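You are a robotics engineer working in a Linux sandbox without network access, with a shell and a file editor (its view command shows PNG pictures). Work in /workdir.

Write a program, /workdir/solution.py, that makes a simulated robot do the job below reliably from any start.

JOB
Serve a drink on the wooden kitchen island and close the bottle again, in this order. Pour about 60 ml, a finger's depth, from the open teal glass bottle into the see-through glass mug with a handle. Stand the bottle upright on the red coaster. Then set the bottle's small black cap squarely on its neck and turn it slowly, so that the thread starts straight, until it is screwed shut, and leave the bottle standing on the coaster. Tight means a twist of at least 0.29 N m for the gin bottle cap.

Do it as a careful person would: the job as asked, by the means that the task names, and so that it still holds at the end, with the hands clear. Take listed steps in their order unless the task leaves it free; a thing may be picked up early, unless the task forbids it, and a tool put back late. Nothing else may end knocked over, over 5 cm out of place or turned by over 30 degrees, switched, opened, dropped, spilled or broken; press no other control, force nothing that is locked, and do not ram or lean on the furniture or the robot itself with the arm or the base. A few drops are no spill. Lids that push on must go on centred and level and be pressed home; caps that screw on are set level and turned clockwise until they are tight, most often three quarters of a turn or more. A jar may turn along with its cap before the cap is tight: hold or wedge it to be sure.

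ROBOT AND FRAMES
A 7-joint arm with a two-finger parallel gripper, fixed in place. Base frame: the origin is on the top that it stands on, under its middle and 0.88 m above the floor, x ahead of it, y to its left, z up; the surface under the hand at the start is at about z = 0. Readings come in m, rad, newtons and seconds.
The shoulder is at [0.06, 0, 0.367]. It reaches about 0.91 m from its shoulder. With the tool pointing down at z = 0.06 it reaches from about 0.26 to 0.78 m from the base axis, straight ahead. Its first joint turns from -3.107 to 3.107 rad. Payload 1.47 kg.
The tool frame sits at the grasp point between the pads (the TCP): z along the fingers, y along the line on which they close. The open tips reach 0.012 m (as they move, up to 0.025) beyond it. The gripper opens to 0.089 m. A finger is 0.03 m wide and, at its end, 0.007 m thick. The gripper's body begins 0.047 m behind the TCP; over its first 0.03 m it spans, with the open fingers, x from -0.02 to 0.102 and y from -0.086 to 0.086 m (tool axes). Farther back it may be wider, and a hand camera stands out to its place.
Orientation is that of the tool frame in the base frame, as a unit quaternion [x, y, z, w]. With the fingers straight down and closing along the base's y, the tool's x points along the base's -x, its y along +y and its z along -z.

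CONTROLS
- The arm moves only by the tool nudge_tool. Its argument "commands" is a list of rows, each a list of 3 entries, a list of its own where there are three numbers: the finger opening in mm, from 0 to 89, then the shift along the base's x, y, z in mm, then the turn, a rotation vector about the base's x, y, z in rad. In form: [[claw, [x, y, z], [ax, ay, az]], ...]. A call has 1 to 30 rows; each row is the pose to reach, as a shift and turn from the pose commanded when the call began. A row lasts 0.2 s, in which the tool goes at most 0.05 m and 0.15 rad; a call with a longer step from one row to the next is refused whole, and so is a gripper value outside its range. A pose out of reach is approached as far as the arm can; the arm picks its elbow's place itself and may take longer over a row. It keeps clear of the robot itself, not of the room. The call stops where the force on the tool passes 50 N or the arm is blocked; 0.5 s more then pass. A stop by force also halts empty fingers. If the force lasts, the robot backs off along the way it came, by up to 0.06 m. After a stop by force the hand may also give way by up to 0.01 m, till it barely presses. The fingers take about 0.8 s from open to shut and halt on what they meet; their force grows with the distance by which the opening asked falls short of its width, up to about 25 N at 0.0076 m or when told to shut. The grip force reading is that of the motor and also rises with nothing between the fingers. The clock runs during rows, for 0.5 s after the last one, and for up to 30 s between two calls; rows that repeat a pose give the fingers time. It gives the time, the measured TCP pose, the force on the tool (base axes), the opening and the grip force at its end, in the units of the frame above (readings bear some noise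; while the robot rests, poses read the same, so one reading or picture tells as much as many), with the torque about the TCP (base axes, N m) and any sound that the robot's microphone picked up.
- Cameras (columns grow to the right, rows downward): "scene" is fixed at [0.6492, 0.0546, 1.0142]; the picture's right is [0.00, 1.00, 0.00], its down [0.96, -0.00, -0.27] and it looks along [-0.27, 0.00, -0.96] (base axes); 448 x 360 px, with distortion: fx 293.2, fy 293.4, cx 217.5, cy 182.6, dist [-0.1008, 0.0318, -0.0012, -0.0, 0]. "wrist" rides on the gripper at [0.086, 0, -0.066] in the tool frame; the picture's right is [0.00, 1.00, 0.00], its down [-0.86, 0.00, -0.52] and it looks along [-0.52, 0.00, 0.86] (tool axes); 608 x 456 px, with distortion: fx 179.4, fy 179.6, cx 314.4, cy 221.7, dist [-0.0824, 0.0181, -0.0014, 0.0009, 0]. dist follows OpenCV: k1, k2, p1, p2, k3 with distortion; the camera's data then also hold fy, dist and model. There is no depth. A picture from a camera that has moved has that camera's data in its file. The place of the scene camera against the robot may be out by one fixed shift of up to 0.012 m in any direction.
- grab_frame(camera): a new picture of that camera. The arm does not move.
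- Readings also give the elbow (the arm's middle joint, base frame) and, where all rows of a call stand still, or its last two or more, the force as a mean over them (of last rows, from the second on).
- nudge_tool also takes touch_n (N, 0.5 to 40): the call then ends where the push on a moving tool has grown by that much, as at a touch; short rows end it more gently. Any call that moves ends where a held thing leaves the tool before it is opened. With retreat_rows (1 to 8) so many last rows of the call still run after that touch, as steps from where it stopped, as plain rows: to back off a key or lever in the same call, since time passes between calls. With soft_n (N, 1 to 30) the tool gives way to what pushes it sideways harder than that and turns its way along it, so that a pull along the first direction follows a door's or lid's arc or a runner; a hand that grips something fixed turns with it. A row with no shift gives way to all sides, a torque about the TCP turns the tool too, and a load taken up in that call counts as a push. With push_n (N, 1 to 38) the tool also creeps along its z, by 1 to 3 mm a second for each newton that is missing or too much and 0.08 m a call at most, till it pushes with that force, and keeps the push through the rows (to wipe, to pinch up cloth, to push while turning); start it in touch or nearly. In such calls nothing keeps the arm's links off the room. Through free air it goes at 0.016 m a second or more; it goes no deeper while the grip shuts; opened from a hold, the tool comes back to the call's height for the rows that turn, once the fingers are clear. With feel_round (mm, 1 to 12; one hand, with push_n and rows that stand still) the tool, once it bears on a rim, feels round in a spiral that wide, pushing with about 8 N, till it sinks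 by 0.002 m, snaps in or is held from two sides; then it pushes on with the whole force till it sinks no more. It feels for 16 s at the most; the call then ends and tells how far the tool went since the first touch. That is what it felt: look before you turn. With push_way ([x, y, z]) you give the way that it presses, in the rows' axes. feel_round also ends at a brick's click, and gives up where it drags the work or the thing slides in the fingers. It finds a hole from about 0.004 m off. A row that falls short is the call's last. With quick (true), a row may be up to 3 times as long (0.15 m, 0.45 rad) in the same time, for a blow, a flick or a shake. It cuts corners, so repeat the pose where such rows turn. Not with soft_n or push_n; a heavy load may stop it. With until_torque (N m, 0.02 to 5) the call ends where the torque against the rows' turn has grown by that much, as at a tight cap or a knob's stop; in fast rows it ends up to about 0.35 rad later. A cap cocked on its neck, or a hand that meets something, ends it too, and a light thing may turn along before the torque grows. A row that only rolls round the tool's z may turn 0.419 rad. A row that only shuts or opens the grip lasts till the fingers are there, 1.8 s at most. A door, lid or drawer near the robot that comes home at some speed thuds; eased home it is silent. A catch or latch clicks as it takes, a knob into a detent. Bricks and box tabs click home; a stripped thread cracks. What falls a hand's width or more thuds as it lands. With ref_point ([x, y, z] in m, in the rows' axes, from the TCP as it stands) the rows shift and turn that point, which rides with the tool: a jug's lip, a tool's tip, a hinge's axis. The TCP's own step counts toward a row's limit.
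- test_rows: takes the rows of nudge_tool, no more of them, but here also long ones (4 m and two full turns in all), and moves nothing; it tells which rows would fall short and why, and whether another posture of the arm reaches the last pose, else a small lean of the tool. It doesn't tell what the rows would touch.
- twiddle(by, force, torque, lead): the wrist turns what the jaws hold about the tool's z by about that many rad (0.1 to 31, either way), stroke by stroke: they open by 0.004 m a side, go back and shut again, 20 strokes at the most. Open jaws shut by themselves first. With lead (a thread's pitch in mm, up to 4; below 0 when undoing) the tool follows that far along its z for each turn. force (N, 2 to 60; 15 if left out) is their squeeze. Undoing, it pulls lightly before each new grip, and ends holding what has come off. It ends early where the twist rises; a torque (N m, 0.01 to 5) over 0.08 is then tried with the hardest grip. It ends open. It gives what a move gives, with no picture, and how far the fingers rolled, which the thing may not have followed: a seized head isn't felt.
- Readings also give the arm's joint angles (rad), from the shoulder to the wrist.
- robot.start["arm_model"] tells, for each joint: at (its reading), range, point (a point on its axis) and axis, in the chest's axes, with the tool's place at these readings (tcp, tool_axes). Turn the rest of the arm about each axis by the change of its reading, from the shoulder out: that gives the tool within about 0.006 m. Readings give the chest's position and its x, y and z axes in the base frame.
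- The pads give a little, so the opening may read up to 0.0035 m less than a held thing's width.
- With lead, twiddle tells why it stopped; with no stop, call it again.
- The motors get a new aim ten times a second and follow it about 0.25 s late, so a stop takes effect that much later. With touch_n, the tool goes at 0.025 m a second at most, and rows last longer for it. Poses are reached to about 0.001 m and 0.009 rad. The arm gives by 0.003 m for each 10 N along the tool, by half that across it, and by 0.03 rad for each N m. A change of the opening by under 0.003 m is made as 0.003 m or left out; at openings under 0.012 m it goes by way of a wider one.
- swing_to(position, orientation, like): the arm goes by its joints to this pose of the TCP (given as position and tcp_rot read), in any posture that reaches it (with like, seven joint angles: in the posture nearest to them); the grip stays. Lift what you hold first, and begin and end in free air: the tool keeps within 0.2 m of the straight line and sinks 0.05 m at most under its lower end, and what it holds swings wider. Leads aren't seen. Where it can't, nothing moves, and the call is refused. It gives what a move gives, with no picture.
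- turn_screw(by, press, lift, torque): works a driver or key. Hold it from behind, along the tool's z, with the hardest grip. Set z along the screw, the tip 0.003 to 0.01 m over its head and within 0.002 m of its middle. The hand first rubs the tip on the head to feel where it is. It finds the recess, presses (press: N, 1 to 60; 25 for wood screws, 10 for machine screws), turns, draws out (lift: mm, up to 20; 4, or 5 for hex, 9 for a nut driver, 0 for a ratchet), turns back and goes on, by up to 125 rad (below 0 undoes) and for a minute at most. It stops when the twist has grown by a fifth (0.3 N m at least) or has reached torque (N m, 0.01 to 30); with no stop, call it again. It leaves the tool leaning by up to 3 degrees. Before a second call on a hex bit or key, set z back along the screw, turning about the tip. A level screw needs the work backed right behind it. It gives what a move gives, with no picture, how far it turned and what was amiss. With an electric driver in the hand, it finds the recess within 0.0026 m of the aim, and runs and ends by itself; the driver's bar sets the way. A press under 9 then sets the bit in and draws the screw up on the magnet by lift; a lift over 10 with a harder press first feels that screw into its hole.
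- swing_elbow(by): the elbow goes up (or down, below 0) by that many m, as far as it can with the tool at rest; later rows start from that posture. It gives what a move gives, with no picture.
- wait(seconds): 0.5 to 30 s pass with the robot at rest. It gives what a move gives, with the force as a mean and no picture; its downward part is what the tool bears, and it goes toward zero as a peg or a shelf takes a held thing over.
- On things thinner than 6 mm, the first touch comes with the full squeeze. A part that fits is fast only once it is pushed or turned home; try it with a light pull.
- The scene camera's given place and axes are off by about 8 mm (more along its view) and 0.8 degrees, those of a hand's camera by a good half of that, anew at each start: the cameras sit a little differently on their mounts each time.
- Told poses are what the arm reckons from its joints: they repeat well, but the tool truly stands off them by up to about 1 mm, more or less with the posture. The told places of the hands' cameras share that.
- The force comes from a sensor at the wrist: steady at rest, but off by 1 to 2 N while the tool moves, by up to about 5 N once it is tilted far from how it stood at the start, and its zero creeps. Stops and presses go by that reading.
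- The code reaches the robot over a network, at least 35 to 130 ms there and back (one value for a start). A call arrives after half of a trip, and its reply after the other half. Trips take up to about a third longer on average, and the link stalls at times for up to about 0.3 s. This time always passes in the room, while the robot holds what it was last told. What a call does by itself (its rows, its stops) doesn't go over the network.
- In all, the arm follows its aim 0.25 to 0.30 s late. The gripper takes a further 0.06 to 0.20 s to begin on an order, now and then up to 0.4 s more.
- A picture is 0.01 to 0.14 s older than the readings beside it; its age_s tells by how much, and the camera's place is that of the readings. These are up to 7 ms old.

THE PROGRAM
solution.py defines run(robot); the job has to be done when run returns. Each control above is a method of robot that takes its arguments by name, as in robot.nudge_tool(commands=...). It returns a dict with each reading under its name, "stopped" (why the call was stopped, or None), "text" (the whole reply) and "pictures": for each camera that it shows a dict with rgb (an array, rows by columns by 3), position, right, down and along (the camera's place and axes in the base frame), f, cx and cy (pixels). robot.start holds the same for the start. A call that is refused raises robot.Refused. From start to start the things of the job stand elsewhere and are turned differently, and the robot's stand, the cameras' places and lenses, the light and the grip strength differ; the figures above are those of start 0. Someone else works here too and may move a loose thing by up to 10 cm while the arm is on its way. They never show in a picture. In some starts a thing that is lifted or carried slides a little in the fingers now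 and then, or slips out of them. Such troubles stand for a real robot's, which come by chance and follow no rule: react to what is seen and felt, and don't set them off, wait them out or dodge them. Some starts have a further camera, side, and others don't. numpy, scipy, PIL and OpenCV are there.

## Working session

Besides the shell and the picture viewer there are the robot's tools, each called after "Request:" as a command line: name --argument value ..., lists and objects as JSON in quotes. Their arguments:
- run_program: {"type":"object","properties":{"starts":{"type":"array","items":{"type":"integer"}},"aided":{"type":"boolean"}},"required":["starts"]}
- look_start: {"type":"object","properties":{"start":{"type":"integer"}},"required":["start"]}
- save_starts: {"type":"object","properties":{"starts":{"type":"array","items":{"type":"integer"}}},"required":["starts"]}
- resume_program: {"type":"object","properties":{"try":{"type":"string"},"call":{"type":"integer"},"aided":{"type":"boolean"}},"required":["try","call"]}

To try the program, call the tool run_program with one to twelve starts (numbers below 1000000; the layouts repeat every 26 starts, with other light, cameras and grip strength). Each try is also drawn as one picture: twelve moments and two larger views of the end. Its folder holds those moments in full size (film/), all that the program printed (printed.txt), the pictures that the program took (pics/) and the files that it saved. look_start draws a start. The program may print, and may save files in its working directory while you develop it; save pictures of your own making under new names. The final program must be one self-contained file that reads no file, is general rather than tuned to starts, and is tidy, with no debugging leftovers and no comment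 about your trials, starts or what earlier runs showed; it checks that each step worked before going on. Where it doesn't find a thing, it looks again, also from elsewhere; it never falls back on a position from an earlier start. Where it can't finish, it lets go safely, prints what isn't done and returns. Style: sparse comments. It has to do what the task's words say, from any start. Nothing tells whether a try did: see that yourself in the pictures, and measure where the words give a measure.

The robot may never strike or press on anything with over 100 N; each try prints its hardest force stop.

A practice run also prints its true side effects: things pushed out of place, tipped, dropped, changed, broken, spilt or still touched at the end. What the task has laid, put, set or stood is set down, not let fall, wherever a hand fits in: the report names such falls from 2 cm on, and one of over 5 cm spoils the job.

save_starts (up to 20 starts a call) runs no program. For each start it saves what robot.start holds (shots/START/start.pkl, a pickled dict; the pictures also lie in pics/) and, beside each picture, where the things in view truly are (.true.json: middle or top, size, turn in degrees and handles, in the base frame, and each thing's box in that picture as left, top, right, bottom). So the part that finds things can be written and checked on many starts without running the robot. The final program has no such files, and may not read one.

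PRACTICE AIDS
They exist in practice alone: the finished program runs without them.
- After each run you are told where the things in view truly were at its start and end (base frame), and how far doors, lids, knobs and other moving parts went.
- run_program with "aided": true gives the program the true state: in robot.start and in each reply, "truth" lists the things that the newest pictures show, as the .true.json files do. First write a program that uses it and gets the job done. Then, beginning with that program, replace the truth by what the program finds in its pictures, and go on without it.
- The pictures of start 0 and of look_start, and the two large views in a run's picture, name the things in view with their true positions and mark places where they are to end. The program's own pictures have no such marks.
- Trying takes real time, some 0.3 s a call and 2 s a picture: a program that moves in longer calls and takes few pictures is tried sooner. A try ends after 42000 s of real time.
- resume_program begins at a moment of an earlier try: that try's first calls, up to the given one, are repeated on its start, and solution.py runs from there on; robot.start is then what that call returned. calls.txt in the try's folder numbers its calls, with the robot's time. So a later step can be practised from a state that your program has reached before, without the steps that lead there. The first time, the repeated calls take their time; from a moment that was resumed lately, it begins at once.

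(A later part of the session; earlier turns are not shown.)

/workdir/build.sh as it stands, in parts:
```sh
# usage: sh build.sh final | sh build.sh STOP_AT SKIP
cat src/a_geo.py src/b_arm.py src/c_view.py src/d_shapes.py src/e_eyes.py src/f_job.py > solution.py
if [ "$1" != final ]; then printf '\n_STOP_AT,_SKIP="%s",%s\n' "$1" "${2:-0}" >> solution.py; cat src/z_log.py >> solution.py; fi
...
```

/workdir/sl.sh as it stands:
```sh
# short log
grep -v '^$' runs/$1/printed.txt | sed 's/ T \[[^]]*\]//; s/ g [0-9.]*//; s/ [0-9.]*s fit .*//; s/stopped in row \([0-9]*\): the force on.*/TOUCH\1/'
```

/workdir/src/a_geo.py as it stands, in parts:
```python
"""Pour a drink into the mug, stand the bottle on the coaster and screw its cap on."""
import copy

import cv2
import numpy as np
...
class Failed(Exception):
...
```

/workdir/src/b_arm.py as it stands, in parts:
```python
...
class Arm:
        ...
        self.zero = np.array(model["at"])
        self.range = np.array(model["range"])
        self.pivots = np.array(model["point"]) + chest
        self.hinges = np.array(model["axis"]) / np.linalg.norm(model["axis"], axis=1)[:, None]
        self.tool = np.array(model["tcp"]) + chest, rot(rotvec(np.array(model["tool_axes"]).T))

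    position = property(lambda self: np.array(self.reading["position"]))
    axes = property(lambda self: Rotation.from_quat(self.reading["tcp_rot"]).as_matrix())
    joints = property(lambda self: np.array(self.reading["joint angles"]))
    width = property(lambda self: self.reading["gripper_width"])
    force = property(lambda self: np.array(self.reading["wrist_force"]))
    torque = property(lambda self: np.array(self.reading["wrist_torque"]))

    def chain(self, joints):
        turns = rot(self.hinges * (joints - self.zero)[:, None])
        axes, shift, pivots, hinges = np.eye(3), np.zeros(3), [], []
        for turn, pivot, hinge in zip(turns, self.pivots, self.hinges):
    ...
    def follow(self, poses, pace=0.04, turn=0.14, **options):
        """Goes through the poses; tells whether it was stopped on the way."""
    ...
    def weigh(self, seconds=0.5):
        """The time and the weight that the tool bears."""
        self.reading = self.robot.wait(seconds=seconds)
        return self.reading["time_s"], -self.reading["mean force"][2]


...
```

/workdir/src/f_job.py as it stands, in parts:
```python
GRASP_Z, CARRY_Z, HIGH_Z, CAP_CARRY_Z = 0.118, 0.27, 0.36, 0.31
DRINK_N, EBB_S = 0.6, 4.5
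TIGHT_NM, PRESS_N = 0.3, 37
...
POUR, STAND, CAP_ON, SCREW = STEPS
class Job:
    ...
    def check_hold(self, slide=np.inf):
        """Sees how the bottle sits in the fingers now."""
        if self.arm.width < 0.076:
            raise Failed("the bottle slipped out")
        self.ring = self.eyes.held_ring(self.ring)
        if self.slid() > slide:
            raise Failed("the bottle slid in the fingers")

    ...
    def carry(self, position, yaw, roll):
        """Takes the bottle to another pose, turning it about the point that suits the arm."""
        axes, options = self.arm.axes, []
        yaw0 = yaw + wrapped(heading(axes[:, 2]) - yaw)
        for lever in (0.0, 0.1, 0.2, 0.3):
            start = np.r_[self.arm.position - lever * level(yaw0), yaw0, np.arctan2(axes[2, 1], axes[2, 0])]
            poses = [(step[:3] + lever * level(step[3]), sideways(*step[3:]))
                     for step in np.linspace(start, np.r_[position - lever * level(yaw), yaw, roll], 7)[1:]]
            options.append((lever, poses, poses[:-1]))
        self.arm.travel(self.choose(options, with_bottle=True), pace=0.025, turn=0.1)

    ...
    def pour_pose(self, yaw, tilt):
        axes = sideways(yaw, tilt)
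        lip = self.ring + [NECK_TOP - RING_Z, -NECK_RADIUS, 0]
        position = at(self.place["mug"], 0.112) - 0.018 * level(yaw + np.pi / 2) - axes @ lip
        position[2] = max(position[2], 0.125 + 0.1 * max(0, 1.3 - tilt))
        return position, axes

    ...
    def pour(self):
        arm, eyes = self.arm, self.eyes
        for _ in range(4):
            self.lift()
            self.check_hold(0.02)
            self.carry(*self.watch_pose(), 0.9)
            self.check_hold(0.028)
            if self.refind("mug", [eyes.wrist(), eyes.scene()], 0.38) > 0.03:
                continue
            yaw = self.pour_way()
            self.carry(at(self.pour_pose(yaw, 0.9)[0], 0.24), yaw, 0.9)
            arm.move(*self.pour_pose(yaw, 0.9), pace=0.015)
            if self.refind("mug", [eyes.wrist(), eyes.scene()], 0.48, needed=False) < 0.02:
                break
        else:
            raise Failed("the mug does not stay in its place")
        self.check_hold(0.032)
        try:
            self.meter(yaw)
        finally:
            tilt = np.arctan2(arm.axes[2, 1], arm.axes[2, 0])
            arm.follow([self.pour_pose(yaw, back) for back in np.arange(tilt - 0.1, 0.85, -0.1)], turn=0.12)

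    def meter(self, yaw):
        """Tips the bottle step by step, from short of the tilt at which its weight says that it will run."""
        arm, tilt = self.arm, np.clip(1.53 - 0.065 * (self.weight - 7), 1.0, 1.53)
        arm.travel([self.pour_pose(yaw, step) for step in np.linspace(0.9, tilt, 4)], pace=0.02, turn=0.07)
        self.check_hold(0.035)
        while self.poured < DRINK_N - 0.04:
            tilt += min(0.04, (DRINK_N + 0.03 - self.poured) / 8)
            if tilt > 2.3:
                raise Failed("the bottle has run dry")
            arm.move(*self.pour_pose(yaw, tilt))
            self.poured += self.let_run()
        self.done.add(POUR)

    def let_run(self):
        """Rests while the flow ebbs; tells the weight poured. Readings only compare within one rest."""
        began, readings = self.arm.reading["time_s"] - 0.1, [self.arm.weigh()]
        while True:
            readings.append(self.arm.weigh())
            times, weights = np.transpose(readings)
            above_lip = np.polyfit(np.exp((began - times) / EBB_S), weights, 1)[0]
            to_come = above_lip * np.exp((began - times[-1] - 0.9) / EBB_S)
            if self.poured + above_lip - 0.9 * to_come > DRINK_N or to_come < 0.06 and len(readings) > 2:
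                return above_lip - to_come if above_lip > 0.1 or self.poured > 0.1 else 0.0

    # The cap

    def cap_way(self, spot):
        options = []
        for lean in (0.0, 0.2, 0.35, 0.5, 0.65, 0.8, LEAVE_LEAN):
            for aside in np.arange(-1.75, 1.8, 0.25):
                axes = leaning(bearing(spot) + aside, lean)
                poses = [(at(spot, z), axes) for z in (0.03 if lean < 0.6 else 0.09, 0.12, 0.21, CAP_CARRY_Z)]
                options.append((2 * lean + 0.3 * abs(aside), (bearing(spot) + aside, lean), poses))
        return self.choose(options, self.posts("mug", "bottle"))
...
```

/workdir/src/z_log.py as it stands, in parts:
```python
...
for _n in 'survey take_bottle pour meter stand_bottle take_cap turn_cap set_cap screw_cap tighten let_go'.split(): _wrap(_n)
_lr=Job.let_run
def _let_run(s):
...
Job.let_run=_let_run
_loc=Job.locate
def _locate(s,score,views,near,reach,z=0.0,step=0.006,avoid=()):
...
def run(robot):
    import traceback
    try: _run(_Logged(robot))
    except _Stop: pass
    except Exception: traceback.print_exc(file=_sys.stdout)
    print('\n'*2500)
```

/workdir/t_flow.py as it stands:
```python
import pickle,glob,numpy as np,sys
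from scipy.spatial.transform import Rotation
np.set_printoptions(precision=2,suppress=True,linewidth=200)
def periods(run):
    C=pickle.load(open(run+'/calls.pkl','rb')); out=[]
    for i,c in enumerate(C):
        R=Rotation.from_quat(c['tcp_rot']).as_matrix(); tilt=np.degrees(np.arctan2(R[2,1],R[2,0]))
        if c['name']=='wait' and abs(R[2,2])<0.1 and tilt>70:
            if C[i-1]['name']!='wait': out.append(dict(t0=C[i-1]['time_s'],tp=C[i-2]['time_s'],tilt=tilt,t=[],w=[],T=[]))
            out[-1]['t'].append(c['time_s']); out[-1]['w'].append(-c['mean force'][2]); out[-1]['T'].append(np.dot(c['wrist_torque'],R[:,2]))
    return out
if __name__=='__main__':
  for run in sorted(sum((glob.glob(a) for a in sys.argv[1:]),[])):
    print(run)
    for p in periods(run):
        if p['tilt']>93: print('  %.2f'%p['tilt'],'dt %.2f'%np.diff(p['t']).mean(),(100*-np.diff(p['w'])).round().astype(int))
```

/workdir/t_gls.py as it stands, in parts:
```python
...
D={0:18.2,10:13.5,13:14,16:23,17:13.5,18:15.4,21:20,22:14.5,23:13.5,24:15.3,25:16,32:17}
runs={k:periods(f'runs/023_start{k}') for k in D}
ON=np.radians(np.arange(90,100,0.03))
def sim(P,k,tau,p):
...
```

View /workdir/view/m.png

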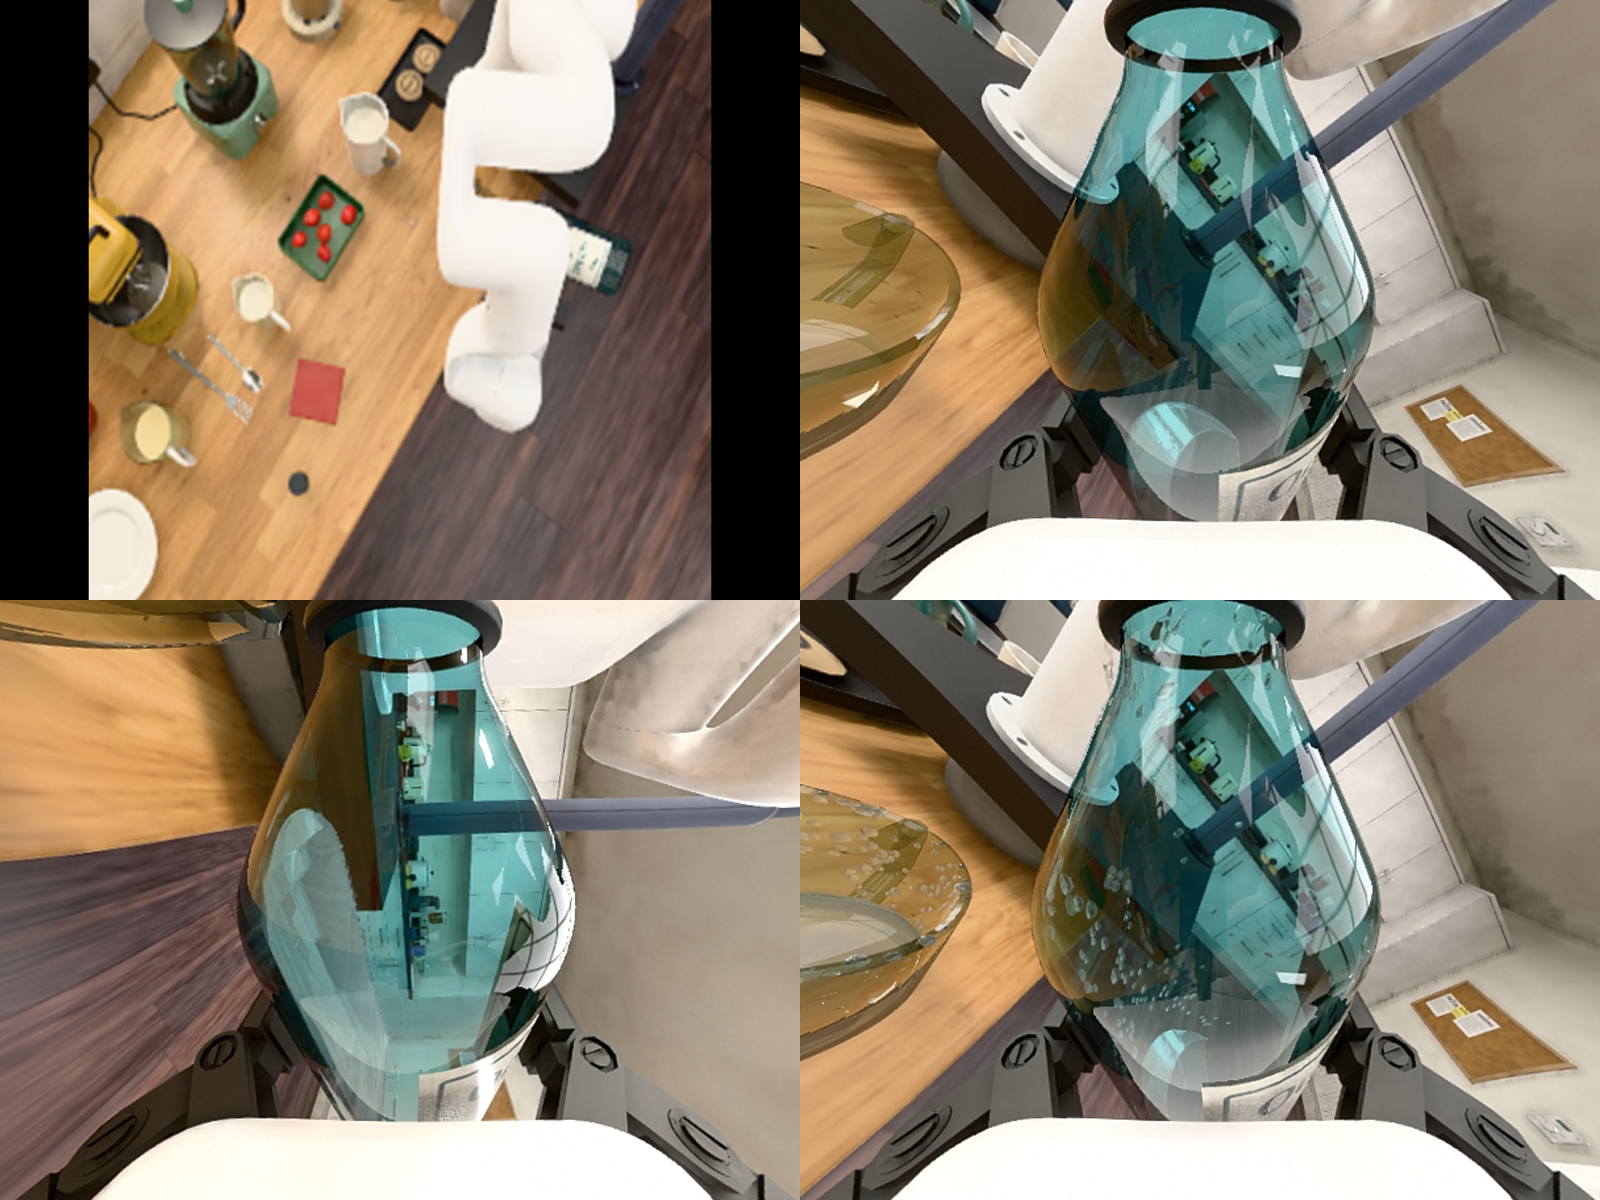

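```bash
cd /workdir && cat > t_gls2.py <<'E'
from t_gls import *
np.set_printoptions(precision=2,suppress=True,linewidth=200)
x=(11.5,5.8,1.4)
for n in (21,17,10,13,32):
    P=runs[n]; m,end=sim(P,*x); i=np.abs(end-D[n]*0.0373).argmin(); print(n,'onset for truth',np.degrees(ON[i]).round(2)); j=0
    for q in P:
        w=np.array(q['w']); mm=m[i,j:j+len(w)]; j+=len(w)
        print('  %.2f'%q['tilt'],w,'model',mm,'sum',w+mm)
E
python3 t_gls2.py; for n in 0 10 13 16 17 18 21 22 23 24 25 32; do grep -h 'poured' runs/023_start$n/printed.txt; done
```

```text
21 onset for truth 92.88
  89.66 [8.53 8.54 8.52] model [0. 0. 0.] sum [8.53 8.54 8.52]
  91.61 [8.51 8.5  8.52] model [0. 0. 0.] sum [8.51 8.5  8.52]
  94.41 [8.49 8.5  8.49] model [0.05 0.09 0.12] sum [8.54 8.59 8.61]
  96.42 [8.45 8.37 8.33 8.27 8.21 8.2  8.16 8.12 8.1 ] model [0.27 0.36 0.42 0.47 0.5  0.54 0.56 0.58 0.59] sum [8.72 8.73 8.75 8.74 8.71 8.74 8.72 8.7  8.69]
  97.40 [7.92 7.89 7.83] model [0.66 0.7  0.73] sum [8.58 8.59 8.56]
17 onset for truth 94.62
  89.92 [5.55 5.55 5.53] model [0. 0. 0.] sum [5.55 5.55 5.53]
  92.28 [5.57 5.56 5.57] model [0. 0. 0.] sum [5.57 5.56 5.57]
  94.34 [5.7  5.68 5.67] model [0. 0. 0.] sum [5.7  5.68 5.67]
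  96.84 [5.72 5.66 5.6  5.54 5.5  5.46 5.44 5.41 5.38] model [0.1  0.16 0.21 0.24 0.27 0.29 0.32 0.33 0.34] sum [5.82 5.82 5.81 5.78 5.77 5.75 5.76 5.74 5.72]
  97.94 [5.27 5.25 5.22] model [0.41 0.45 0.48] sum [5.68 5.7  5.7 ]
10 onset for truth 95.58
  89.83 [8.07 8.07 8.09] model [0. 0. 0.] sum [8.07 8.07 8.09]
  92.12 [8.15 8.16 8.18] model [0. 0. 0.] sum [8.15 8.16 8.18]
  94.36 [7.93 7.92 7.93] model [0. 0. 0.] sum [7.93 7.92 7.93]
  97.28 [8.18 8.12 8.05 8.02 7.98 7.98 7.97] model [0.07 0.12 0.15 0.18 0.2  0.22 0.24] sum [8.25 8.24 8.2  8.2  8.18 8.2  8.21]
  99.12 [7.78 7.7  7.65] model [0.35 0.42 0.47] sum [8.13 8.12 8.12]
13 onset for truth 93.78
  89.17 [7.21 7.17 7.18] model [0. 0. 0.] sum [7.21 7.17 7.18]
  91.16 [7.06 7.07 7.08] model [0. 0. 0.] sum [7.06 7.07 7.08]
  93.37 [7.07 7.1  7.06] model [0. 0. 0.] sum [7.07 7.1  7.06]
  95.75 [7.04 6.99 6.96 6.98] model [0.08 0.13 0.18 0.21] sum [7.12 7.12 7.14 7.19]
  97.99 [6.87 6.75] model [0.38 0.47] sum [7.25 7.22]
32 onset for truth 95.91
  89.83 [6.2  6.23 6.23] model [0. 0. 0.] sum [6.2  6.23 6.23]
  92.18 [6.54 6.55 6.54] model [0. 0. 0.] sum [6.54 6.55 6.54]
  94.47 [6.48 6.46 6.46] model [0. 0. 0.] sum [6.48 6.46 6.46]
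  96.83 [6.28 6.24 6.2  6.18 6.17] model [0.03 0.05 0.07 0.08 0.09] sum [6.31 6.29 6.27 6.26 6.26]
  99.24 [6.05 5.96 5.9  5.88 5.85 5.83 5.79] model [0.24 0.32 0.39 0.44 0.47 0.5  0.53] sum [6.29 6.28 6.29 6.32 6.32 6.33 6.32]
  99.64 [5.78 5.78 5.76] model [0.58 0.6  0.62] sum [6.36 6.38 6.38]
  poured 0.6913613137982322 weight 7.0
  poured 0.5890816527319969 weight 6.8
  poured 0.5775549398344427 weight 7.3
  poured 0.6934601595909347 weight 6.9
  poured 0.6348334007134158 weight 6.4
  poured 0.660357983423731 weight 7.2
  poured 0.6501328604362957 weight 7.1
  poured 0.5949739008863215 weight 7.1
  poured 0.5745911722019172 weight 6.8999999999999995
  poured 0.6098527347389524 weight 6.6
  poured 0.621209396893353 weight 7.3
  poured 0.5672026170480653 weight 6.8
```

```bash
cd /workdir && cat > t_sim.py <<'E'
import numpy as np,itertools
K,C=11.5,0.28
class Plant:
    def __init__(s,rng):
        s.rng=rng; s.on=np.radians(rng.uniform(92.3,97.5)); s.k=K*rng.normal(1,0.08); s.p=rng.uniform(1.1,1.6); s.tau=(4.33+(s.p-1)*4.4)*rng.normal(1,0.08)
        s.walk=rng.uniform(0.008,0.017); s.b=0; s.o=0; s.t=0; s.tilt=1.53; s.out=0; s.slope=rng.normal(0,1); s.net=rng.uniform(0.04,0.16)
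    def adv(s,T):
        n=int(T/0.1)+1; w=[]
        for _ in range(n):
            e=max(0,s.k*(s.tilt-s.on)-s.out); s.out+=T/n*0.3/s.tau*(e/0.3)**s.p; s.b+=s.walk*np.sqrt(T/n)*s.rng.normal(); w.append(s.b-s.out)
        s.t+=T; return np.mean(w)
    def move(s,tilt):
        s.adv(s.net+0.4+s.rng.normal(0,0.03)); s.tilt=tilt+s.rng.normal(0,0.005); s.adv(0.5); s.o=s.rng.normal(0,0.14); return s.t,s.tilt+s.rng.normal(0,0.0007)
    def wait(s,T):
        s.adv(s.net+0.2); w=s.adv(T); s.adv(0.25); return s.t,round(w+s.o+s.slope*s.tilt+s.rng.normal(0,0.004),2)
    def stop(s): s.adv(s.net+0.38+s.rng.normal(0,0.05)); return s.out
def ebb(e,c,T): e=np.maximum(e,0); return e-e/(1+0.5*c*np.sqrt(e)*T)**2
def meter(P,reach,cap,nmin,minstep,q=0.1,spread=0.1,TARGET=0.58):
    on,c=(a.ravel() for a in np.meshgrid(np.arange(1.5,1.9,0.001),C*np.exp(spread*np.arange(-2,2.1,1))))
    lo=-2*np.log1p(((on-1.655)/0.05)**2)-0.5*(np.log(c/C)/spread)**2
    out=0*on; tilt=1.53; t=0; last=None; n=9
    def mean(v): w=np.exp(lo-lo.max()); return w@v/w.sum()
    while True:
        w=np.exp(lo-lo.max()); w=w.reshape(5,-1).sum(0); low=on[np.searchsorted(np.cumsum(w)/w.sum(),q)]
        e=K*(tilt-on)-out
        Ts=np.arange(0,6,0.05); f=np.array([mean(out+ebb(e,c,T+0.45+0.5)) for T in Ts[::2]]); togo=Ts[::2][min(np.searchsorted(f,TARGET),len(f)-1)]
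        if togo<0.55: return P.stop()
        if n>=nmin and togo>5.5 and low+reach/K-tilt>minstep:
            t1,new=P.move(min(tilt+cap,low+reach/K)); out=out+ebb(e,c,t1-0.5-t); t=t1-0.5; tilt=new; n=0
            e=K*(tilt-on)-out
        T=togo-0.55 if 1.05<togo<1.6 and n else 0.5
        t1,wt=P.wait(T); new=out+ebb(e,c,t1-0.25-T/2-t)
        if last: lo=lo-0.5*(last[0]-wt-(new-last[1]))**2/((0.014**2*(t1-t-0.5)) if n else 0.2**2)
        out=new; t=t1-0.25-T/2; last=wt,out; n+=1
        if T>0.5: out=out+ebb(K*(tilt-on)-out,c,T/2-0.25); t=t1-0.5
        if P.t>200: return P.stop()
if __name__=='__main__':
  for a in [(0.8,0.07,2,0.01),(1.0,0.07,2,0.01),(1.0,0.07,3,0.01),(1.15,0.08,2,0.01),(1.3,0.1,2,0.01),(1.0,0.05,2,0.01),(1.0,0.1,2,0.01)]:
    rng=np.random.default_rng(0); R=[];T=[]
    for i in range(250): P=Plant(rng); R.append(meter(P,*a)); T.append(P.t)
    print(a,'mean %.3f sd %.3f'%(np.mean(R),np.std(R)),np.percentile(R,[0,2.5,97.5,100]).round(2),'t %.0f max %.0f'%(np.mean(T),max(T)),flush=True)
E
time python3 t_sim.py
```

```text
(0.8, 0.07, 2, 0.01) mean 0.582 sd 0.065 [0.4  0.46 0.73 0.85] t 20 max 201
(1.0, 0.07, 2, 0.01) mean 0.588 sd 0.069 [0.4  0.46 0.71 0.77] t 13 max 20
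(1.0, 0.07, 3, 0.01) mean 0.581 sd 0.056 [0.43 0.47 0.7  0.78] t 14 max 24
(1.15, 0.08, 2, 0.01) mean 0.590 sd 0.073 [0.32 0.45 0.74 0.82] t 10 max 15
(1.3, 0.1, 2, 0.01) mean 0.605 sd 0.070 [0.43 0.48 0.76 0.89] t 8 max 13
(1.0, 0.05, 2, 0.01) mean 0.593 sd 0.067 [0.39 0.46 0.72 0.8 ] t 16 max 23
(1.0, 0.1, 2, 0.01) mean 0.590 sd 0.068 [0.41 0.47 0.74 0.8 ] t 10 max 15
real	0m22.235s
user	0m22.229s
sys	0m0.004s
```

```bash
cd /workdir && cat > t_sim2.py <<'E'
from t_sim import *
def ev(a,exact=False,N=200,**kw):
    rng=np.random.default_rng(0); R=[];T=[]
    for i in range(N):
        P=Plant(rng)
        if exact: P.k=K; P.p=1.5; P.tau=6.52
        R.append(meter(P,*a,**kw)); T.append(P.t)
    print(a,exact,kw,'mean %.3f sd %.3f'%(np.mean(R),np.std(R)),np.percentile(R,[0,2.5,97.5,100]).round(2),'t %.0f max %.0f'%(np.mean(T),max(T)),flush=True)
for a in [(1.0,0.07,3,0.01),(1.0,0.07,4,0.01),(0.9,0.07,3,0.01),(0.9,0.07,4,0.01),(0.9,0.1,4,0.015),(1.0,0.1,4,0.015),(1.1,0.1,4,0.015),(1.0,0.1,3,0.015),(1.0,0.1,5,0.02)]:
    ev(a); ev(a,True)
E
time python3 t_sim2.py
```

```text
(1.0, 0.07, 3, 0.01) False {} mean 0.578 sd 0.055 [0.43 0.48 0.7  0.78] t 14 max 24
(1.0, 0.07, 3, 0.01) True {} mean 0.593 sd 0.055 [0.4  0.49 0.69 0.75] t 14 max 22
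(1.0, 0.07, 4, 0.01) False {} mean 0.589 sd 0.061 [0.43 0.48 0.7  0.89] t 17 max 22
(1.0, 0.07, 4, 0.01) True {} mean 0.591 sd 0.053 [0.44 0.49 0.7  0.72] t 17 max 22
(0.9, 0.07, 3, 0.01) False {} mean 0.590 sd 0.058 [0.43 0.48 0.71 0.76] t 16 max 26
(0.9, 0.07, 3, 0.01) True {} mean 0.587 sd 0.054 [0.45 0.48 0.71 0.77] t 16 max 23
(0.9, 0.07, 4, 0.01) False {} mean 0.584 sd 0.061 [0.42 0.46 0.69 0.75] t 18 max 24
(0.9, 0.07, 4, 0.01) True {} mean 0.590 sd 0.055 [0.46 0.49 0.7  0.79] t 18 max 26
(0.9, 0.1, 4, 0.015) False {} mean 0.593 sd 0.060 [0.42 0.48 0.72 0.78] t 16 max 26
(0.9, 0.1, 4, 0.015) True {} mean 0.593 sd 0.053 [0.45 0.5  0.71 0.8 ] t 15 max 28
(1.0, 0.1, 4, 0.015) False {} mean 0.589 sd 0.057 [0.4  0.46 0.7  0.82] t 13 max 20
(1.0, 0.1, 4, 0.015) True {} mean 0.595 sd 0.053 [0.44 0.48 0.69 0.7 ] t 13 max 18
(1.1, 0.1, 4, 0.015) False {} mean 0.596 sd 0.062 [0.43 0.47 0.72 0.81] t 12 max 18
(1.1, 0.1, 4, 0.015) True {} mean 0.603 sd 0.062 [0.37 0.46 0.71 0.77] t 12 max 17
(1.0, 0.1, 3, 0.015) False {} mean 0.590 sd 0.059 [0.43 0.48 0.7  0.8 ] t 11 max 19
(1.0, 0.1, 3, 0.015) True {} mean 0.602 sd 0.059 [0.46 0.49 0.71 0.74] t 11 max 19
(1.0, 0.1, 5, 0.02) False {} mean 0.595 sd 0.058 [0.42 0.49 0.7  0.84] t 14 max 22
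(1.0, 0.1, 5, 0.02) True {} mean 0.588 sd 0.054 [0.41 0.48 0.69 0.72] t 15 max 21
real	0m51.344s
user	0m51.318s
sys	0m0.037s
```

```bash
cd /workdir && cat ed.py && cp -r src old/src4 && python3 - <<'E'
import re
p='/workdir/src/f_job.py'; s=open(p).read()
a=s.index('    def meter(self, yaw):'); b=s.index('    # The cap\n')
s=s[:a]+'''    def meter(self, yaw):
        """Tips the bottle step by step till it runs briskly, and rests till the drink is out."""
        arm, flow = self.arm, Flow(1.655 - 0.065 * (self.weight - 7))
        wanted, before = DRINK_N - self.poured, self.poured
        arm.travel([self.pour_pose(yaw, tilt) for tilt in np.linspace(0.9, min(flow.likely - 0.1, 1.55), 4)],
                   pace=0.02, turn=0.07)
        flow.tip(arm.time, arm.roll)
        self.check_hold(0.035)
        while (to_go := flow.time_for(wanted) - arm.time) > 1.05:
            if flow.rested > 2 and to_go > 5.5:
                if arm.roll > 2.3:
                    raise Failed("the bottle has run dry")
                arm.move(*self.pour_pose(yaw, np.clip(flow.tilt_for(1.7 * wanted), arm.roll + 0.01, arm.roll + 0.07)))
                flow.tip(arm.time, arm.roll)
            flow.weighed(*arm.weigh())
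            self.poured = before + flow.odds @ flow.by(arm.time)
        time.sleep(max(to_go, 0))
        self.done.add(POUR)

'''+s[b:]
s=s.replace('''            tilt = np.arctan2(arm.axes[2, 1], arm.axes[2, 0])
            arm.follow([self.pour_pose(yaw, back) for back in np.arange(tilt - 0.1, 0.85, -0.1)], turn=0.12)''','''            arm.follow([self.pour_pose(yaw, tilt) for tilt in np.arange(arm.roll - 0.1, 0.85, -0.1)], turn=0.12)''')
s=s.replace("yaw0, np.arctan2(axes[2, 1], axes[2, 0])]","yaw0, self.arm.roll]")
s=s.replace("DRINK_N, EBB_S = 0.6, 4.5","DRINK_N = 0.58")
open(p,'w').write(s)
p='/workdir/src/b_arm.py'; s=open(p).read()
s=s.replace('''    joints = property(''','''    roll = property(lambda self: np.arctan2(self.axes[2, 1], self.axes[2, 0]))
    time = property(lambda self: self.reading["time_s"])
    joints = property(''')
s=s.replace('''        return self.reading["time_s"], -self.reading["mean force"][2]''','''        return self.time, -self.reading["mean force"][2]''')
open(p,'w').write(s)
p='/workdir/src/a_geo.py'; s=open(p).read()
s=s.replace("import copy\n","import copy\nimport time\n")
open(p,'w').write(s)
open('/workdir/src/e_flow.py','w').write('''

class Flow:
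    """The weight that has run out of the bottle, for many guesses at the tilt at which it begins to run."""

    WEIGHT_PER_RAD, EBB, LAG_S = 11.5, 0.14, 0.5

    def __init__(self, likely):
        self.likely, self.onsets = likely, np.arange(1.0, 2.4, 0.001)
        self.odds = (1 + ((self.onsets - likely) / 0.05) ** 2) ** -2
        self.odds /= self.odds.sum()
        self.poured, self.above_lip, self.since = 0 * self.onsets, 0 * self.onsets, 0.0
        self.rested, self.total = 0, None

    def by(self, moment):
        """What stands above the lip runs off as over a weir."""
        return self.poured + self.above_lip * (1 - (1 + self.EBB * self.above_lip ** 0.5 * (moment - self.since)) ** -2)

    def tip(self, moment, tilt):
        self.poured, self.since, self.rested = self.by(moment - self.LAG_S), moment - self.LAG_S, 0
        self.above_lip = np.maximum(self.WEIGHT_PER_RAD * (tilt - self.onsets) - self.poured, 0)

    def weighed(self, moment, weight):
        """Held and poured weight add up to the same, but the sensor's zero jumps with each move."""
        total = weight + self.by(moment - self.LAG_S)
        if self.total is not None:
            self.odds *= (1 + ((total - self.total) / (0.05 if self.rested else 0.7)) ** 2) ** -7
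            self.odds /= self.odds.sum()
        self.rested, self.total = self.rested + 1, total

    def time_for(self, weight):
        """When to tip back so that this weight is out."""
        moments = self.since + np.arange(0, 60, 0.25)
        return np.interp(weight, self.by(moments[:, None]) @ self.odds, moments, right=np.inf) - self.LAG_S

    def tilt_for(self, weight):
        """A tilt at which hardly more than this weight can run out."""
        return np.interp(0.1, np.cumsum(self.odds), self.onsets) + weight / self.WEIGHT_PER_RAD
''')
p='/workdir/build.sh'; s=open(p).read(); open(p,'w').write(s.replace('src/e_eyes.py','src/e_eyes.py src/e_flow.py'))
p='/workdir/src/z_log.py'; s=open(p).read()
a=s.index('_lr=Job.let_run'); b=s.index('_loc=Job.locate')
s=s[:a]+'''_fw=Flow.weighed
def _weighed(s,m,w):
    _fw(s,m,w); o=s.odds@s.onsets; print('  > flow %.3f onset %.2f +- %.2f'%(s.odds@s.by(m),np.degrees(o),np.degrees(np.sqrt(s.odds@(s.onsets-o)**2))))
Flow.weighed=_weighed
'''+s[b:]
open(p,'w').write(s)
E
cat > t_sim3.py <<'E'
import sys,types
from t_sim import Plant
for f in 'a_geo b_arm c_view d_shapes e_eyes e_flow f_job'.split(): exec(open('src/%s.py'%f).read())
class A:
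    def __init__(s,P): s.P=P; s.time=0; s.roll=1.53
    def travel(s,poses,**k): s.move(*poses[-1])
    def move(s,tilt,_): s.time,s.roll=s.P.move(tilt)
    def weigh(s): s.time,w=s.P.wait(0.5); return s.time,w
def ev(N=400,on=None,before=0,wsd=0.2):
    global time
    rng=np.random.default_rng(1); R=[];T=[]
    for i in range(N):
        P=Plant(rng); P.tilt=1.0
        if on: P.on=np.radians(on+rng.uniform(-1,1))
        j=Job.__new__(Job); j.arm=A(P); j.weight=7-(P.on-1.655)*11.5+rng.normal(0,wsd); j.poured=before; j.done=set(); j.pour_pose=lambda y,t:(t,0); j.check_hold=lambda x:0
        time=types.SimpleNamespace(sleep=lambda T:P.adv(T+1e-6))
        j.meter(0); R.append(P.stop()+before); T.append(P.t)
    print(on,before,wsd,'mean %.3f sd %.3f'%(np.mean(R),np.std(R)),np.percentile(R,[0,2.5,97.5,100]).round(2),'t %.0f max %.0f'%(np.mean(T),max(T)),flush=True)
ev(); ev(150,85); ev(150,105); ev(150,wsd=0.7); ev(150,before=0.3); ev(150,before=0.5); ev(20,before=0.6)
E
time python3 t_sim3.py
```

```text
def sub(f,a,b,n=1):
    s=open(f).read(); assert s.count(a)>=1,(f,a); assert n==0 or s.count(a)==n,(f,a,s.count(a)); open(f,'w').write(s.replace(a,b))
def between(f,a,b,new):
    s=open(f).read(); i=s.index(a); j=s.index(b,i) if b else len(s); open(f,'w').write(s[:i]+new+s[j:])
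None 0 0.2 mean 0.580 sd 0.052 [0.45 0.47 0.68 0.78] t 18 max 24
85 0 0.2 mean 0.598 sd 0.054 [0.48 0.51 0.72 0.76] t 14 max 20
105 0 0.2 mean 0.559 sd 0.048 [0.37 0.46 0.65 0.72] t 28 max 32
None 0 0.7 mean 0.567 sd 0.050 [0.45 0.47 0.66 0.72] t 18 max 27
None 0.3 0.2 mean 0.589 sd 0.056 [0.41 0.5  0.71 0.83] t 20 max 34
None 0.5 0.2 mean 0.603 sd 0.060 [0.5  0.5  0.72 0.75] t 29 max 62
None 0.6 0.2 mean 0.600 sd 0.000 [0.6 0.6 0.6 0.6] t 1 max 2
real	0m39.712s
user	0m24.097s
sys	0m15.756s
```

```bash
cd /workdir && sh sl.sh 023_start24 | awk '/== take_cap/{c++} c==1' | sed 's/ q \[[^]]*\]//' | cut -c1-170 | head -70; for n in 0 10 13 16 17 18 21 22 23 24 25 32; do echo -n "$n: "; sh sl.sh 023_start$n | awk '/== set_cap/{f=1} /== screw_cap|== let_go/{if(f)printf "hops %d; ",c; f=0;c=0} f&&/TOUCH/{c++} f&&/neck/{printf "%s ", substr($0,index($0,"err"))}'; echo; done
```

```text
== take_cap
 #76 swing 95.7 [0.7038, 0.0256, 0.3599] F [-0.2, 0.6, 0.3] w 0.0887  
 #77 nudge 96.9 [0.7635, 0.027, 0.3083] F [-0.2, 0.9, -0.2] w 0.0661  
  > take_cap cap [0.7683 0.0297] 0.63 [0.63] err [-1.7 -0.3]
 #79 nudge 100.2 [0.7693, 0.0283, 0.0923] F [0.0, 0.4, 0.0] w 0.0661  
  > take_cap cap [0.7703 0.0297] 0.55 [0.55] err [ 0.3 -0.3]
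  > up 85.57 lying 61.84
  > end [0. 0. 1.] [0.7698 0.0297] ([0.77, 0.03, 0.012], 0.0, 0)
 #81 nudge 102.2 [0.7696, 0.03, 0.0548] F [-0.3, 0.3, 0.3] w 0.0661  
 #82 nudge 104.2 [0.7704, 0.0294, 0.0275] F [0.1, -0.1, 0.2] w 0.0661  
  >cap [0.7699 0.0305] 0.46 [0.51] err [-0.1  0.5]
 #84 nudge 106.0 [0.7702, 0.0296, 0.0278] F [0.07, 0.13, 0.17] w 0.034  K[0.77, 0.029, 0.013] y0.0 t0 in[-3, 1, 14] 
 #85 nudge 107.6 [0.7694, 0.0291, 0.0473] F [0.1, 0.4, -0.2] w 0.034  K[0.77, 0.029, 0.032] y0.0 t0 in[-2, 0, 15] 
 #86 nudge 110.4 [0.6694, 0.0278, 0.31] F [0.0, 0.4, -0.1] w 0.034  K[0.669, 0.028, 0.294] y0.0 t0 in[-4, 0, 16] 
== set_cap
 #87 nudge 112.8 [0.4513, 0.022, 0.3097] F [0.0, 0.1, 0.2] w 0.034  K[0.451, 0.021, 0.294] y1.0 t0 in[-3, 1, 15] 
 #88 nudge 113.8 [0.4525, 0.0216, 0.2921] F [0.0, 0.3, 0.0] w 0.034  K[0.452, 0.021, 0.276] y1.0 t0 in[-4, 1, 16] 
  > find_neck bottle [0.4893 0.0247] 0.83 [0.83] err [1.3 0.7]
  > set_cap neck [0.4908 0.0214] 0.26 [0.26] err [ 2.8 -2.6]
 #90 nudge 115.4 [0.4911, 0.0218, 0.2886] F [-0.1, 0.3, -0.1] w 0.034  K[0.491, 0.021, 0.273] y1.0 t0 in[-3, 1, 15] 
 #91 nudge 117.7 [0.4914, 0.0215, 0.2768] F [0.2, 0.4, 0.7] w 0.034  B[0.488, 0.024, 0.127] y-73.0 t0 K[0.491, 0.021, 0.261] y1.0 t0 in[-4, 1, 15] TOUCH8
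 #92 nudge 118.9 [0.4913, 0.0217, 0.2886] F [0.3, 0.2, -0.2] w 0.034  K[0.491, 0.021, 0.273] y1.0 t0 in[-3, 1, 15] 
 #93 nudge 120.0 [0.4903, 0.0213, 0.2884] F [0.3, 0.5, 0.0] w 0.034  K[0.49, 0.021, 0.272] y1.0 t0 in[-4, 0, 16] 
 #94 nudge 122.1 [0.4909, 0.0212, 0.2769] F [0.0, 0.2, 0.8] w 0.034  K[0.49, 0.021, 0.261] y1.0 t1 in[-4, 0, 15] TOUCH8
 #95 nudge 123.3 [0.4908, 0.0212, 0.2886] F [0.2, 0.0, -0.1] w 0.034  K[0.49, 0.021, 0.273] y1.0 t0 in[-4, 0, 15] 
 #96 nudge 124.3 [0.4902, 0.0223, 0.2885] F [0.0, 0.0, -0.5] w 0.034  K[0.49, 0.022, 0.272] y1.0 t0 in[-3, 0, 16] 
 #97 nudge 126.5 [0.4905, 0.0222, 0.2768] F [0.1, 0.2, 0.4] w 0.034  K[0.491, 0.022, 0.261] y1.0 t0 in[-3, 0, 16] TOUCH8
 #98 nudge 127.7 [0.4909, 0.0221, 0.2881] F [0.0, 0.2, -0.1] w 0.034  K[0.491, 0.022, 0.272] y1.0 t0 in[-3, 0, 16] 
 #99 nudge 128.7 [0.4914, 0.0211, 0.289] F [-0.1, 0.6, -0.3] w 0.034  K[0.491, 0.021, 0.273] y1.0 t0 in[-4, 0, 16] 
 #100 nudge 131.0 [0.4913, 0.0209, 0.2769] F [0.4, 0.4, 0.3] w 0.034  K[0.491, 0.02, 0.261] y1.0 t0 in[-3, 1, 16] TOUCH8
 #101 nudge 132.2 [0.4914, 0.021, 0.2887] F [0.3, -0.3, -0.3] w 0.034  K[0.491, 0.02, 0.273] y1.0 t0 in[-4, 1, 15] 
 #102 nudge 133.2 [0.4915, 0.0223, 0.2887] F [0.2, 0.4, -0.3] w 0.034  K[0.491, 0.022, 0.273] y1.0 t0 in[-4, 0, 15] 
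 #103 nudge 135.6 [0.4916, 0.0219, 0.2768] F [-0.2, 0.0, 0.3] w 0.034  K[0.491, 0.022, 0.261] y1.0 t0 in[-4, 0, 15] TOUCH8
 #104 nudge 136.8 [0.4911, 0.0219, 0.2888] F [0.1, 0.4, -0.5] w 0.034  K[0.491, 0.022, 0.273] y1.0 t0 in[-3, 0, 15] 
 #105 nudge 137.8 [0.4917, 0.0211, 0.2885] F [-0.2, 0.7, -0.2] w 0.034  K[0.492, 0.021, 0.273] y1.0 t0 in[-3, 0, 15] 
 #106 nudge 139.9 [0.4922, 0.0211, 0.2769] F [0.1, 0.4, 0.5] w 0.034  K[0.492, 0.021, 0.261] y1.0 t0 in[-3, 0, 16] TOUCH8
 #107 nudge 141.2 [0.4926, 0.0214, 0.2883] F [0.2, 0.0, -0.2] w 0.034  K[0.492, 0.021, 0.272] y1.0 t1 in[-4, 0, 16] 
 #108 nudge 142.2 [0.4901, 0.0214, 0.2882] F [0.4, 0.5, -0.5] w 0.034  K[0.49, 0.021, 0.272] y1.0 t0 in[-3, 0, 16] 
 #109 nudge 144.3 [0.4901, 0.0211, 0.2767] F [0.1, 0.5, 0.6] w 0.034  K[0.49, 0.021, 0.261] y1.0 t0 in[-3, 0, 15] TOUCH8
 #110 nudge 145.5 [0.4903, 0.0212, 0.2886] F [0.3, 0.3, -0.2] w 0.034  K[0.49, 0.021, 0.273] y1.0 t0 in[-3, 0, 15] 
 #111 nudge 146.6 [0.4907, 0.0224, 0.2884] F [0.0, 0.3, -0.4] w 0.034  K[0.49, 0.022, 0.273] y1.0 t0 in[-4, 0, 15] 
 #112 nudge 148.7 [0.4907, 0.0224, 0.2769] F [-0.1, 0.4, 0.3] w 0.034  K[0.49, 0.022, 0.261] y1.0 t0 in[-4, 0, 15] TOUCH8
 #113 nudge 149.9 [0.4906, 0.023, 0.2887] F [0.3, 0.2, -0.3] w 0.034  K[0.49, 0.022, 0.273] y1.0 t0 in[-4, 1, 15] 
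 #114 nudge 150.9 [0.4928, 0.0213, 0.2883] F [-0.1, 0.1, -0.1] w 0.034  K[0.492, 0.021, 0.273] y1.0 t0 in[-4, 0, 15] 
 #115 nudge 153.1 [0.4932, 0.021, 0.2769] F [0.0, 0.4, 0.5] w 0.034  K[0.493, 0.021, 0.261] y1.0 t0 in[-3, 0, 16] TOUCH8
 #116 nudge 154.3 [0.4924, 0.0216, 0.2885] F [0.4, 0.0, -0.2] w 0.034  K[0.492, 0.021, 0.273] y1.0 t0 in[-4, 0, 15] 
 #117 nudge 155.3 [0.4926, 0.0215, 0.2884] F [0.3, 0.2, -0.3] w 0.034  K[0.492, 0.021, 0.272] y1.0 t0 in[-4, 0, 16] 
 #118 nudge 157.5 [0.4926, 0.0215, 0.2768] F [0.0, 0.0, 0.3] w 0.034  K[0.492, 0.021, 0.261] y1.0 t0 in[-4, 0, 15] TOUCH8
 #119 nudge 158.8 [0.4926, 0.0215, 0.2888] F [0.2, 0.2, -0.4] w 0.034  K[0.492, 0.021, 0.273] y1.0 t0 in[-4, 0, 15] 
 #120 nudge 159.8 [0.4906, 0.0204, 0.2885] F [0.3, 0.5, -0.3] w 0.034  K[0.49, 0.02, 0.273] y1.0 t0 in[-4, 0, 15] 
 #121 nudge 161.8 [0.4904, 0.0203, 0.2769] F [0.3, 0.3, 0.6] w 0.034  K[0.49, 0.02, 0.261] y1.0 t0 in[-4, 0, 15] TOUCH7
 #122 nudge 163.0 [0.4909, 0.02, 0.2886] F [0.2, 0.3, -0.2] w 0.034  K[0.491, 0.02, 0.273] y1.0 t0 in[-3, 0, 15] 
 #123 nudge 164.0 [0.4908, 0.0229, 0.2886] F [0.0, 0.3, -0.3] w 0.034  K[0.491, 0.023, 0.272] y1.0 t0 in[-3, 0, 16] 
 #124 nudge 166.4 [0.4916, 0.0228, 0.2768] F [0.3, 0.5, 0.4] w 0.034  K[0.491, 0.023, 0.261] y1.0 t0 in[-4, 0, 15] TOUCH9
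 #125 nudge 167.6 [0.4914, 0.0228, 0.2885] F [0.1, 0.2, -0.3] w 0.034  K[0.491, 0.023, 0.272] y1.0 t0 in[-4, 0, 16] 
 #126 nudge 168.6 [0.4916, 0.0207, 0.2883] F [0.2, 0.1, -0.4] w 0.034  K[0.491, 0.02, 0.272] y1.0 t0 in[-4, 1, 16] 
 #127 nudge 170.7 [0.4915, 0.0204, 0.2766] F [0.3, 0.4, 0.5] w 0.034  K[0.491, 0.02, 0.261] y1.0 t0 in[-4, 0, 15] TOUCH8
 #128 nudge 172.0 [0.4918, 0.0205, 0.2887] F [0.0, 0.2, -0.3] w 0.034  K[0.492, 0.02, 0.273] y1.0 t0 in[-3, 1, 15] 
 #129 nudge 173.0 [0.4922, 0.022, 0.2885] F [0.5, 0.2, -0.4] w 0.034  K[0.492, 0.022, 0.273] y1.0 t0 in[-3, 0, 15] 
 #130 nudge 175.2 [0.4922, 0.0224, 0.2771] F [0.1, 0.3, 0.3] w 0.034  K[0.492, 0.022, 0.261] y1.0 t0 in[-3, 0, 16] TOUCH8
 #131 nudge 176.4 [0.4919, 0.0222, 0.2879] F [0.1, 0.3, -0.4] w 0.034  K[0.492, 0.022, 0.272] y1.0 t0 in[-3, 0, 16] 
 #132 nudge 177.4 [0.4922, 0.0197, 0.2888] F [0.4, 0.3, -0.6] w 0.034  K[0.492, 0.02, 0.273] y2.0 t0 in[-3, 0, 15] 
 #133 nudge 179.7 [0.4921, 0.0205, 0.2768] F [0.4, 0.2, 0.3] w 0.034  K[0.492, 0.02, 0.261] y1.0 t0 in[-3, 1, 15] TOUCH8
 #134 nudge 180.9 [0.4922, 0.0203, 0.2891] F [0.2, 0.5, -0.6] w 0.034  K[0.492, 0.02, 0.273] y1.0 t0 in[-3, 0, 16] 
 #135 nudge 181.9 [0.49, 0.0215, 0.2876] F [0.2, 0.4, -0.2] w 0.034  K[0.49, 0.021, 0.272] y2.0 t0 in[-3, 1, 15] 
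 #136 nudge 184.1 [0.4903, 0.0216, 0.277] F [0.2, 0.3, 0.4] w 0.034  K[0.49, 0.021, 0.261] y1.0 t0 in[-4, 1, 16] TOUCH8
 #137 nudge 185.3 [0.4903, 0.0218, 0.2881] F [0.2, 0.1, -0.4] w 0.034  K[0.49, 0.021, 0.272] y1.0 t0 in[-3, 1, 16] 
 #138 nudge 186.3 [0.4913, 0.0197, 0.2891] F [0.2, 0.1, -0.4] w 0.034  K[0.491, 0.019, 0.273] y1.0 t0 in[-4, 1, 16] 
 #139 nudge 188.6 [0.4909, 0.0198, 0.2768] F [0.0, 0.1, -0.2] w 0.034  B[0.489, 0.024, 0.127] y-73.0 t0 K[0.491, 0.02, 0.261] y1.0 t0 in[-3, 0, 15] TOUCH9
 #140 nudge 189.8 [0.4906, 0.0196, 0.2889] F [0.2, 0.3, -0.2] w 0.034  B[0.488, 0.024, 0.127] y-73.0 t0 K[0.49, 0.019, 0.273] y1.0 t0 in[-4, 1, 15] 
0: err [0.3 0.3] err [-0.5  0.7] hops 4; 
10: err [-0.3 -0.8] err [-0.9  1. ] hops 1; 
13: err [-0.2  1. ] err [-0.4  0.8] hops 1; 
16: err [ 1.5 -0. ] err [0.5 0.7] hops 6; 
17: err [ 1.6 -0.5] err [-0.4 -0.5] hops 1; 
18: err [0.1 0.9] err [-0.3  0. ] hops 1; 
21: err [1.9 1.5] err [0.1 1.2] hops 1; 
22: err [0.2 2. ] err [-0.6  1.1] hops 12; 
23: err [-1.7  0.8] err [-1.4 -0.1] hops 2; 
24: err [1.3 0.7] err [ 2.8 -2.6] Trouble: the cap did not go over the neck hops 25; err [-0.9  0.7] err [-1.   1.6] Trouble: the cap did not go over the neck hops 25; err [0.1 1.3] err [-4.6  3.4] Trouble: the cap did not go over the neck hops 25; err [-0.6  0.1] err [-0.8  1.1] Trouble: the cap did not go over the neck hops 25; 
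25: err [0.7 0.7] err [-0.7  0.3] hops 9; 
32: err [0.2 0.3] err [-0.5 -0.2] hops 1; 
```

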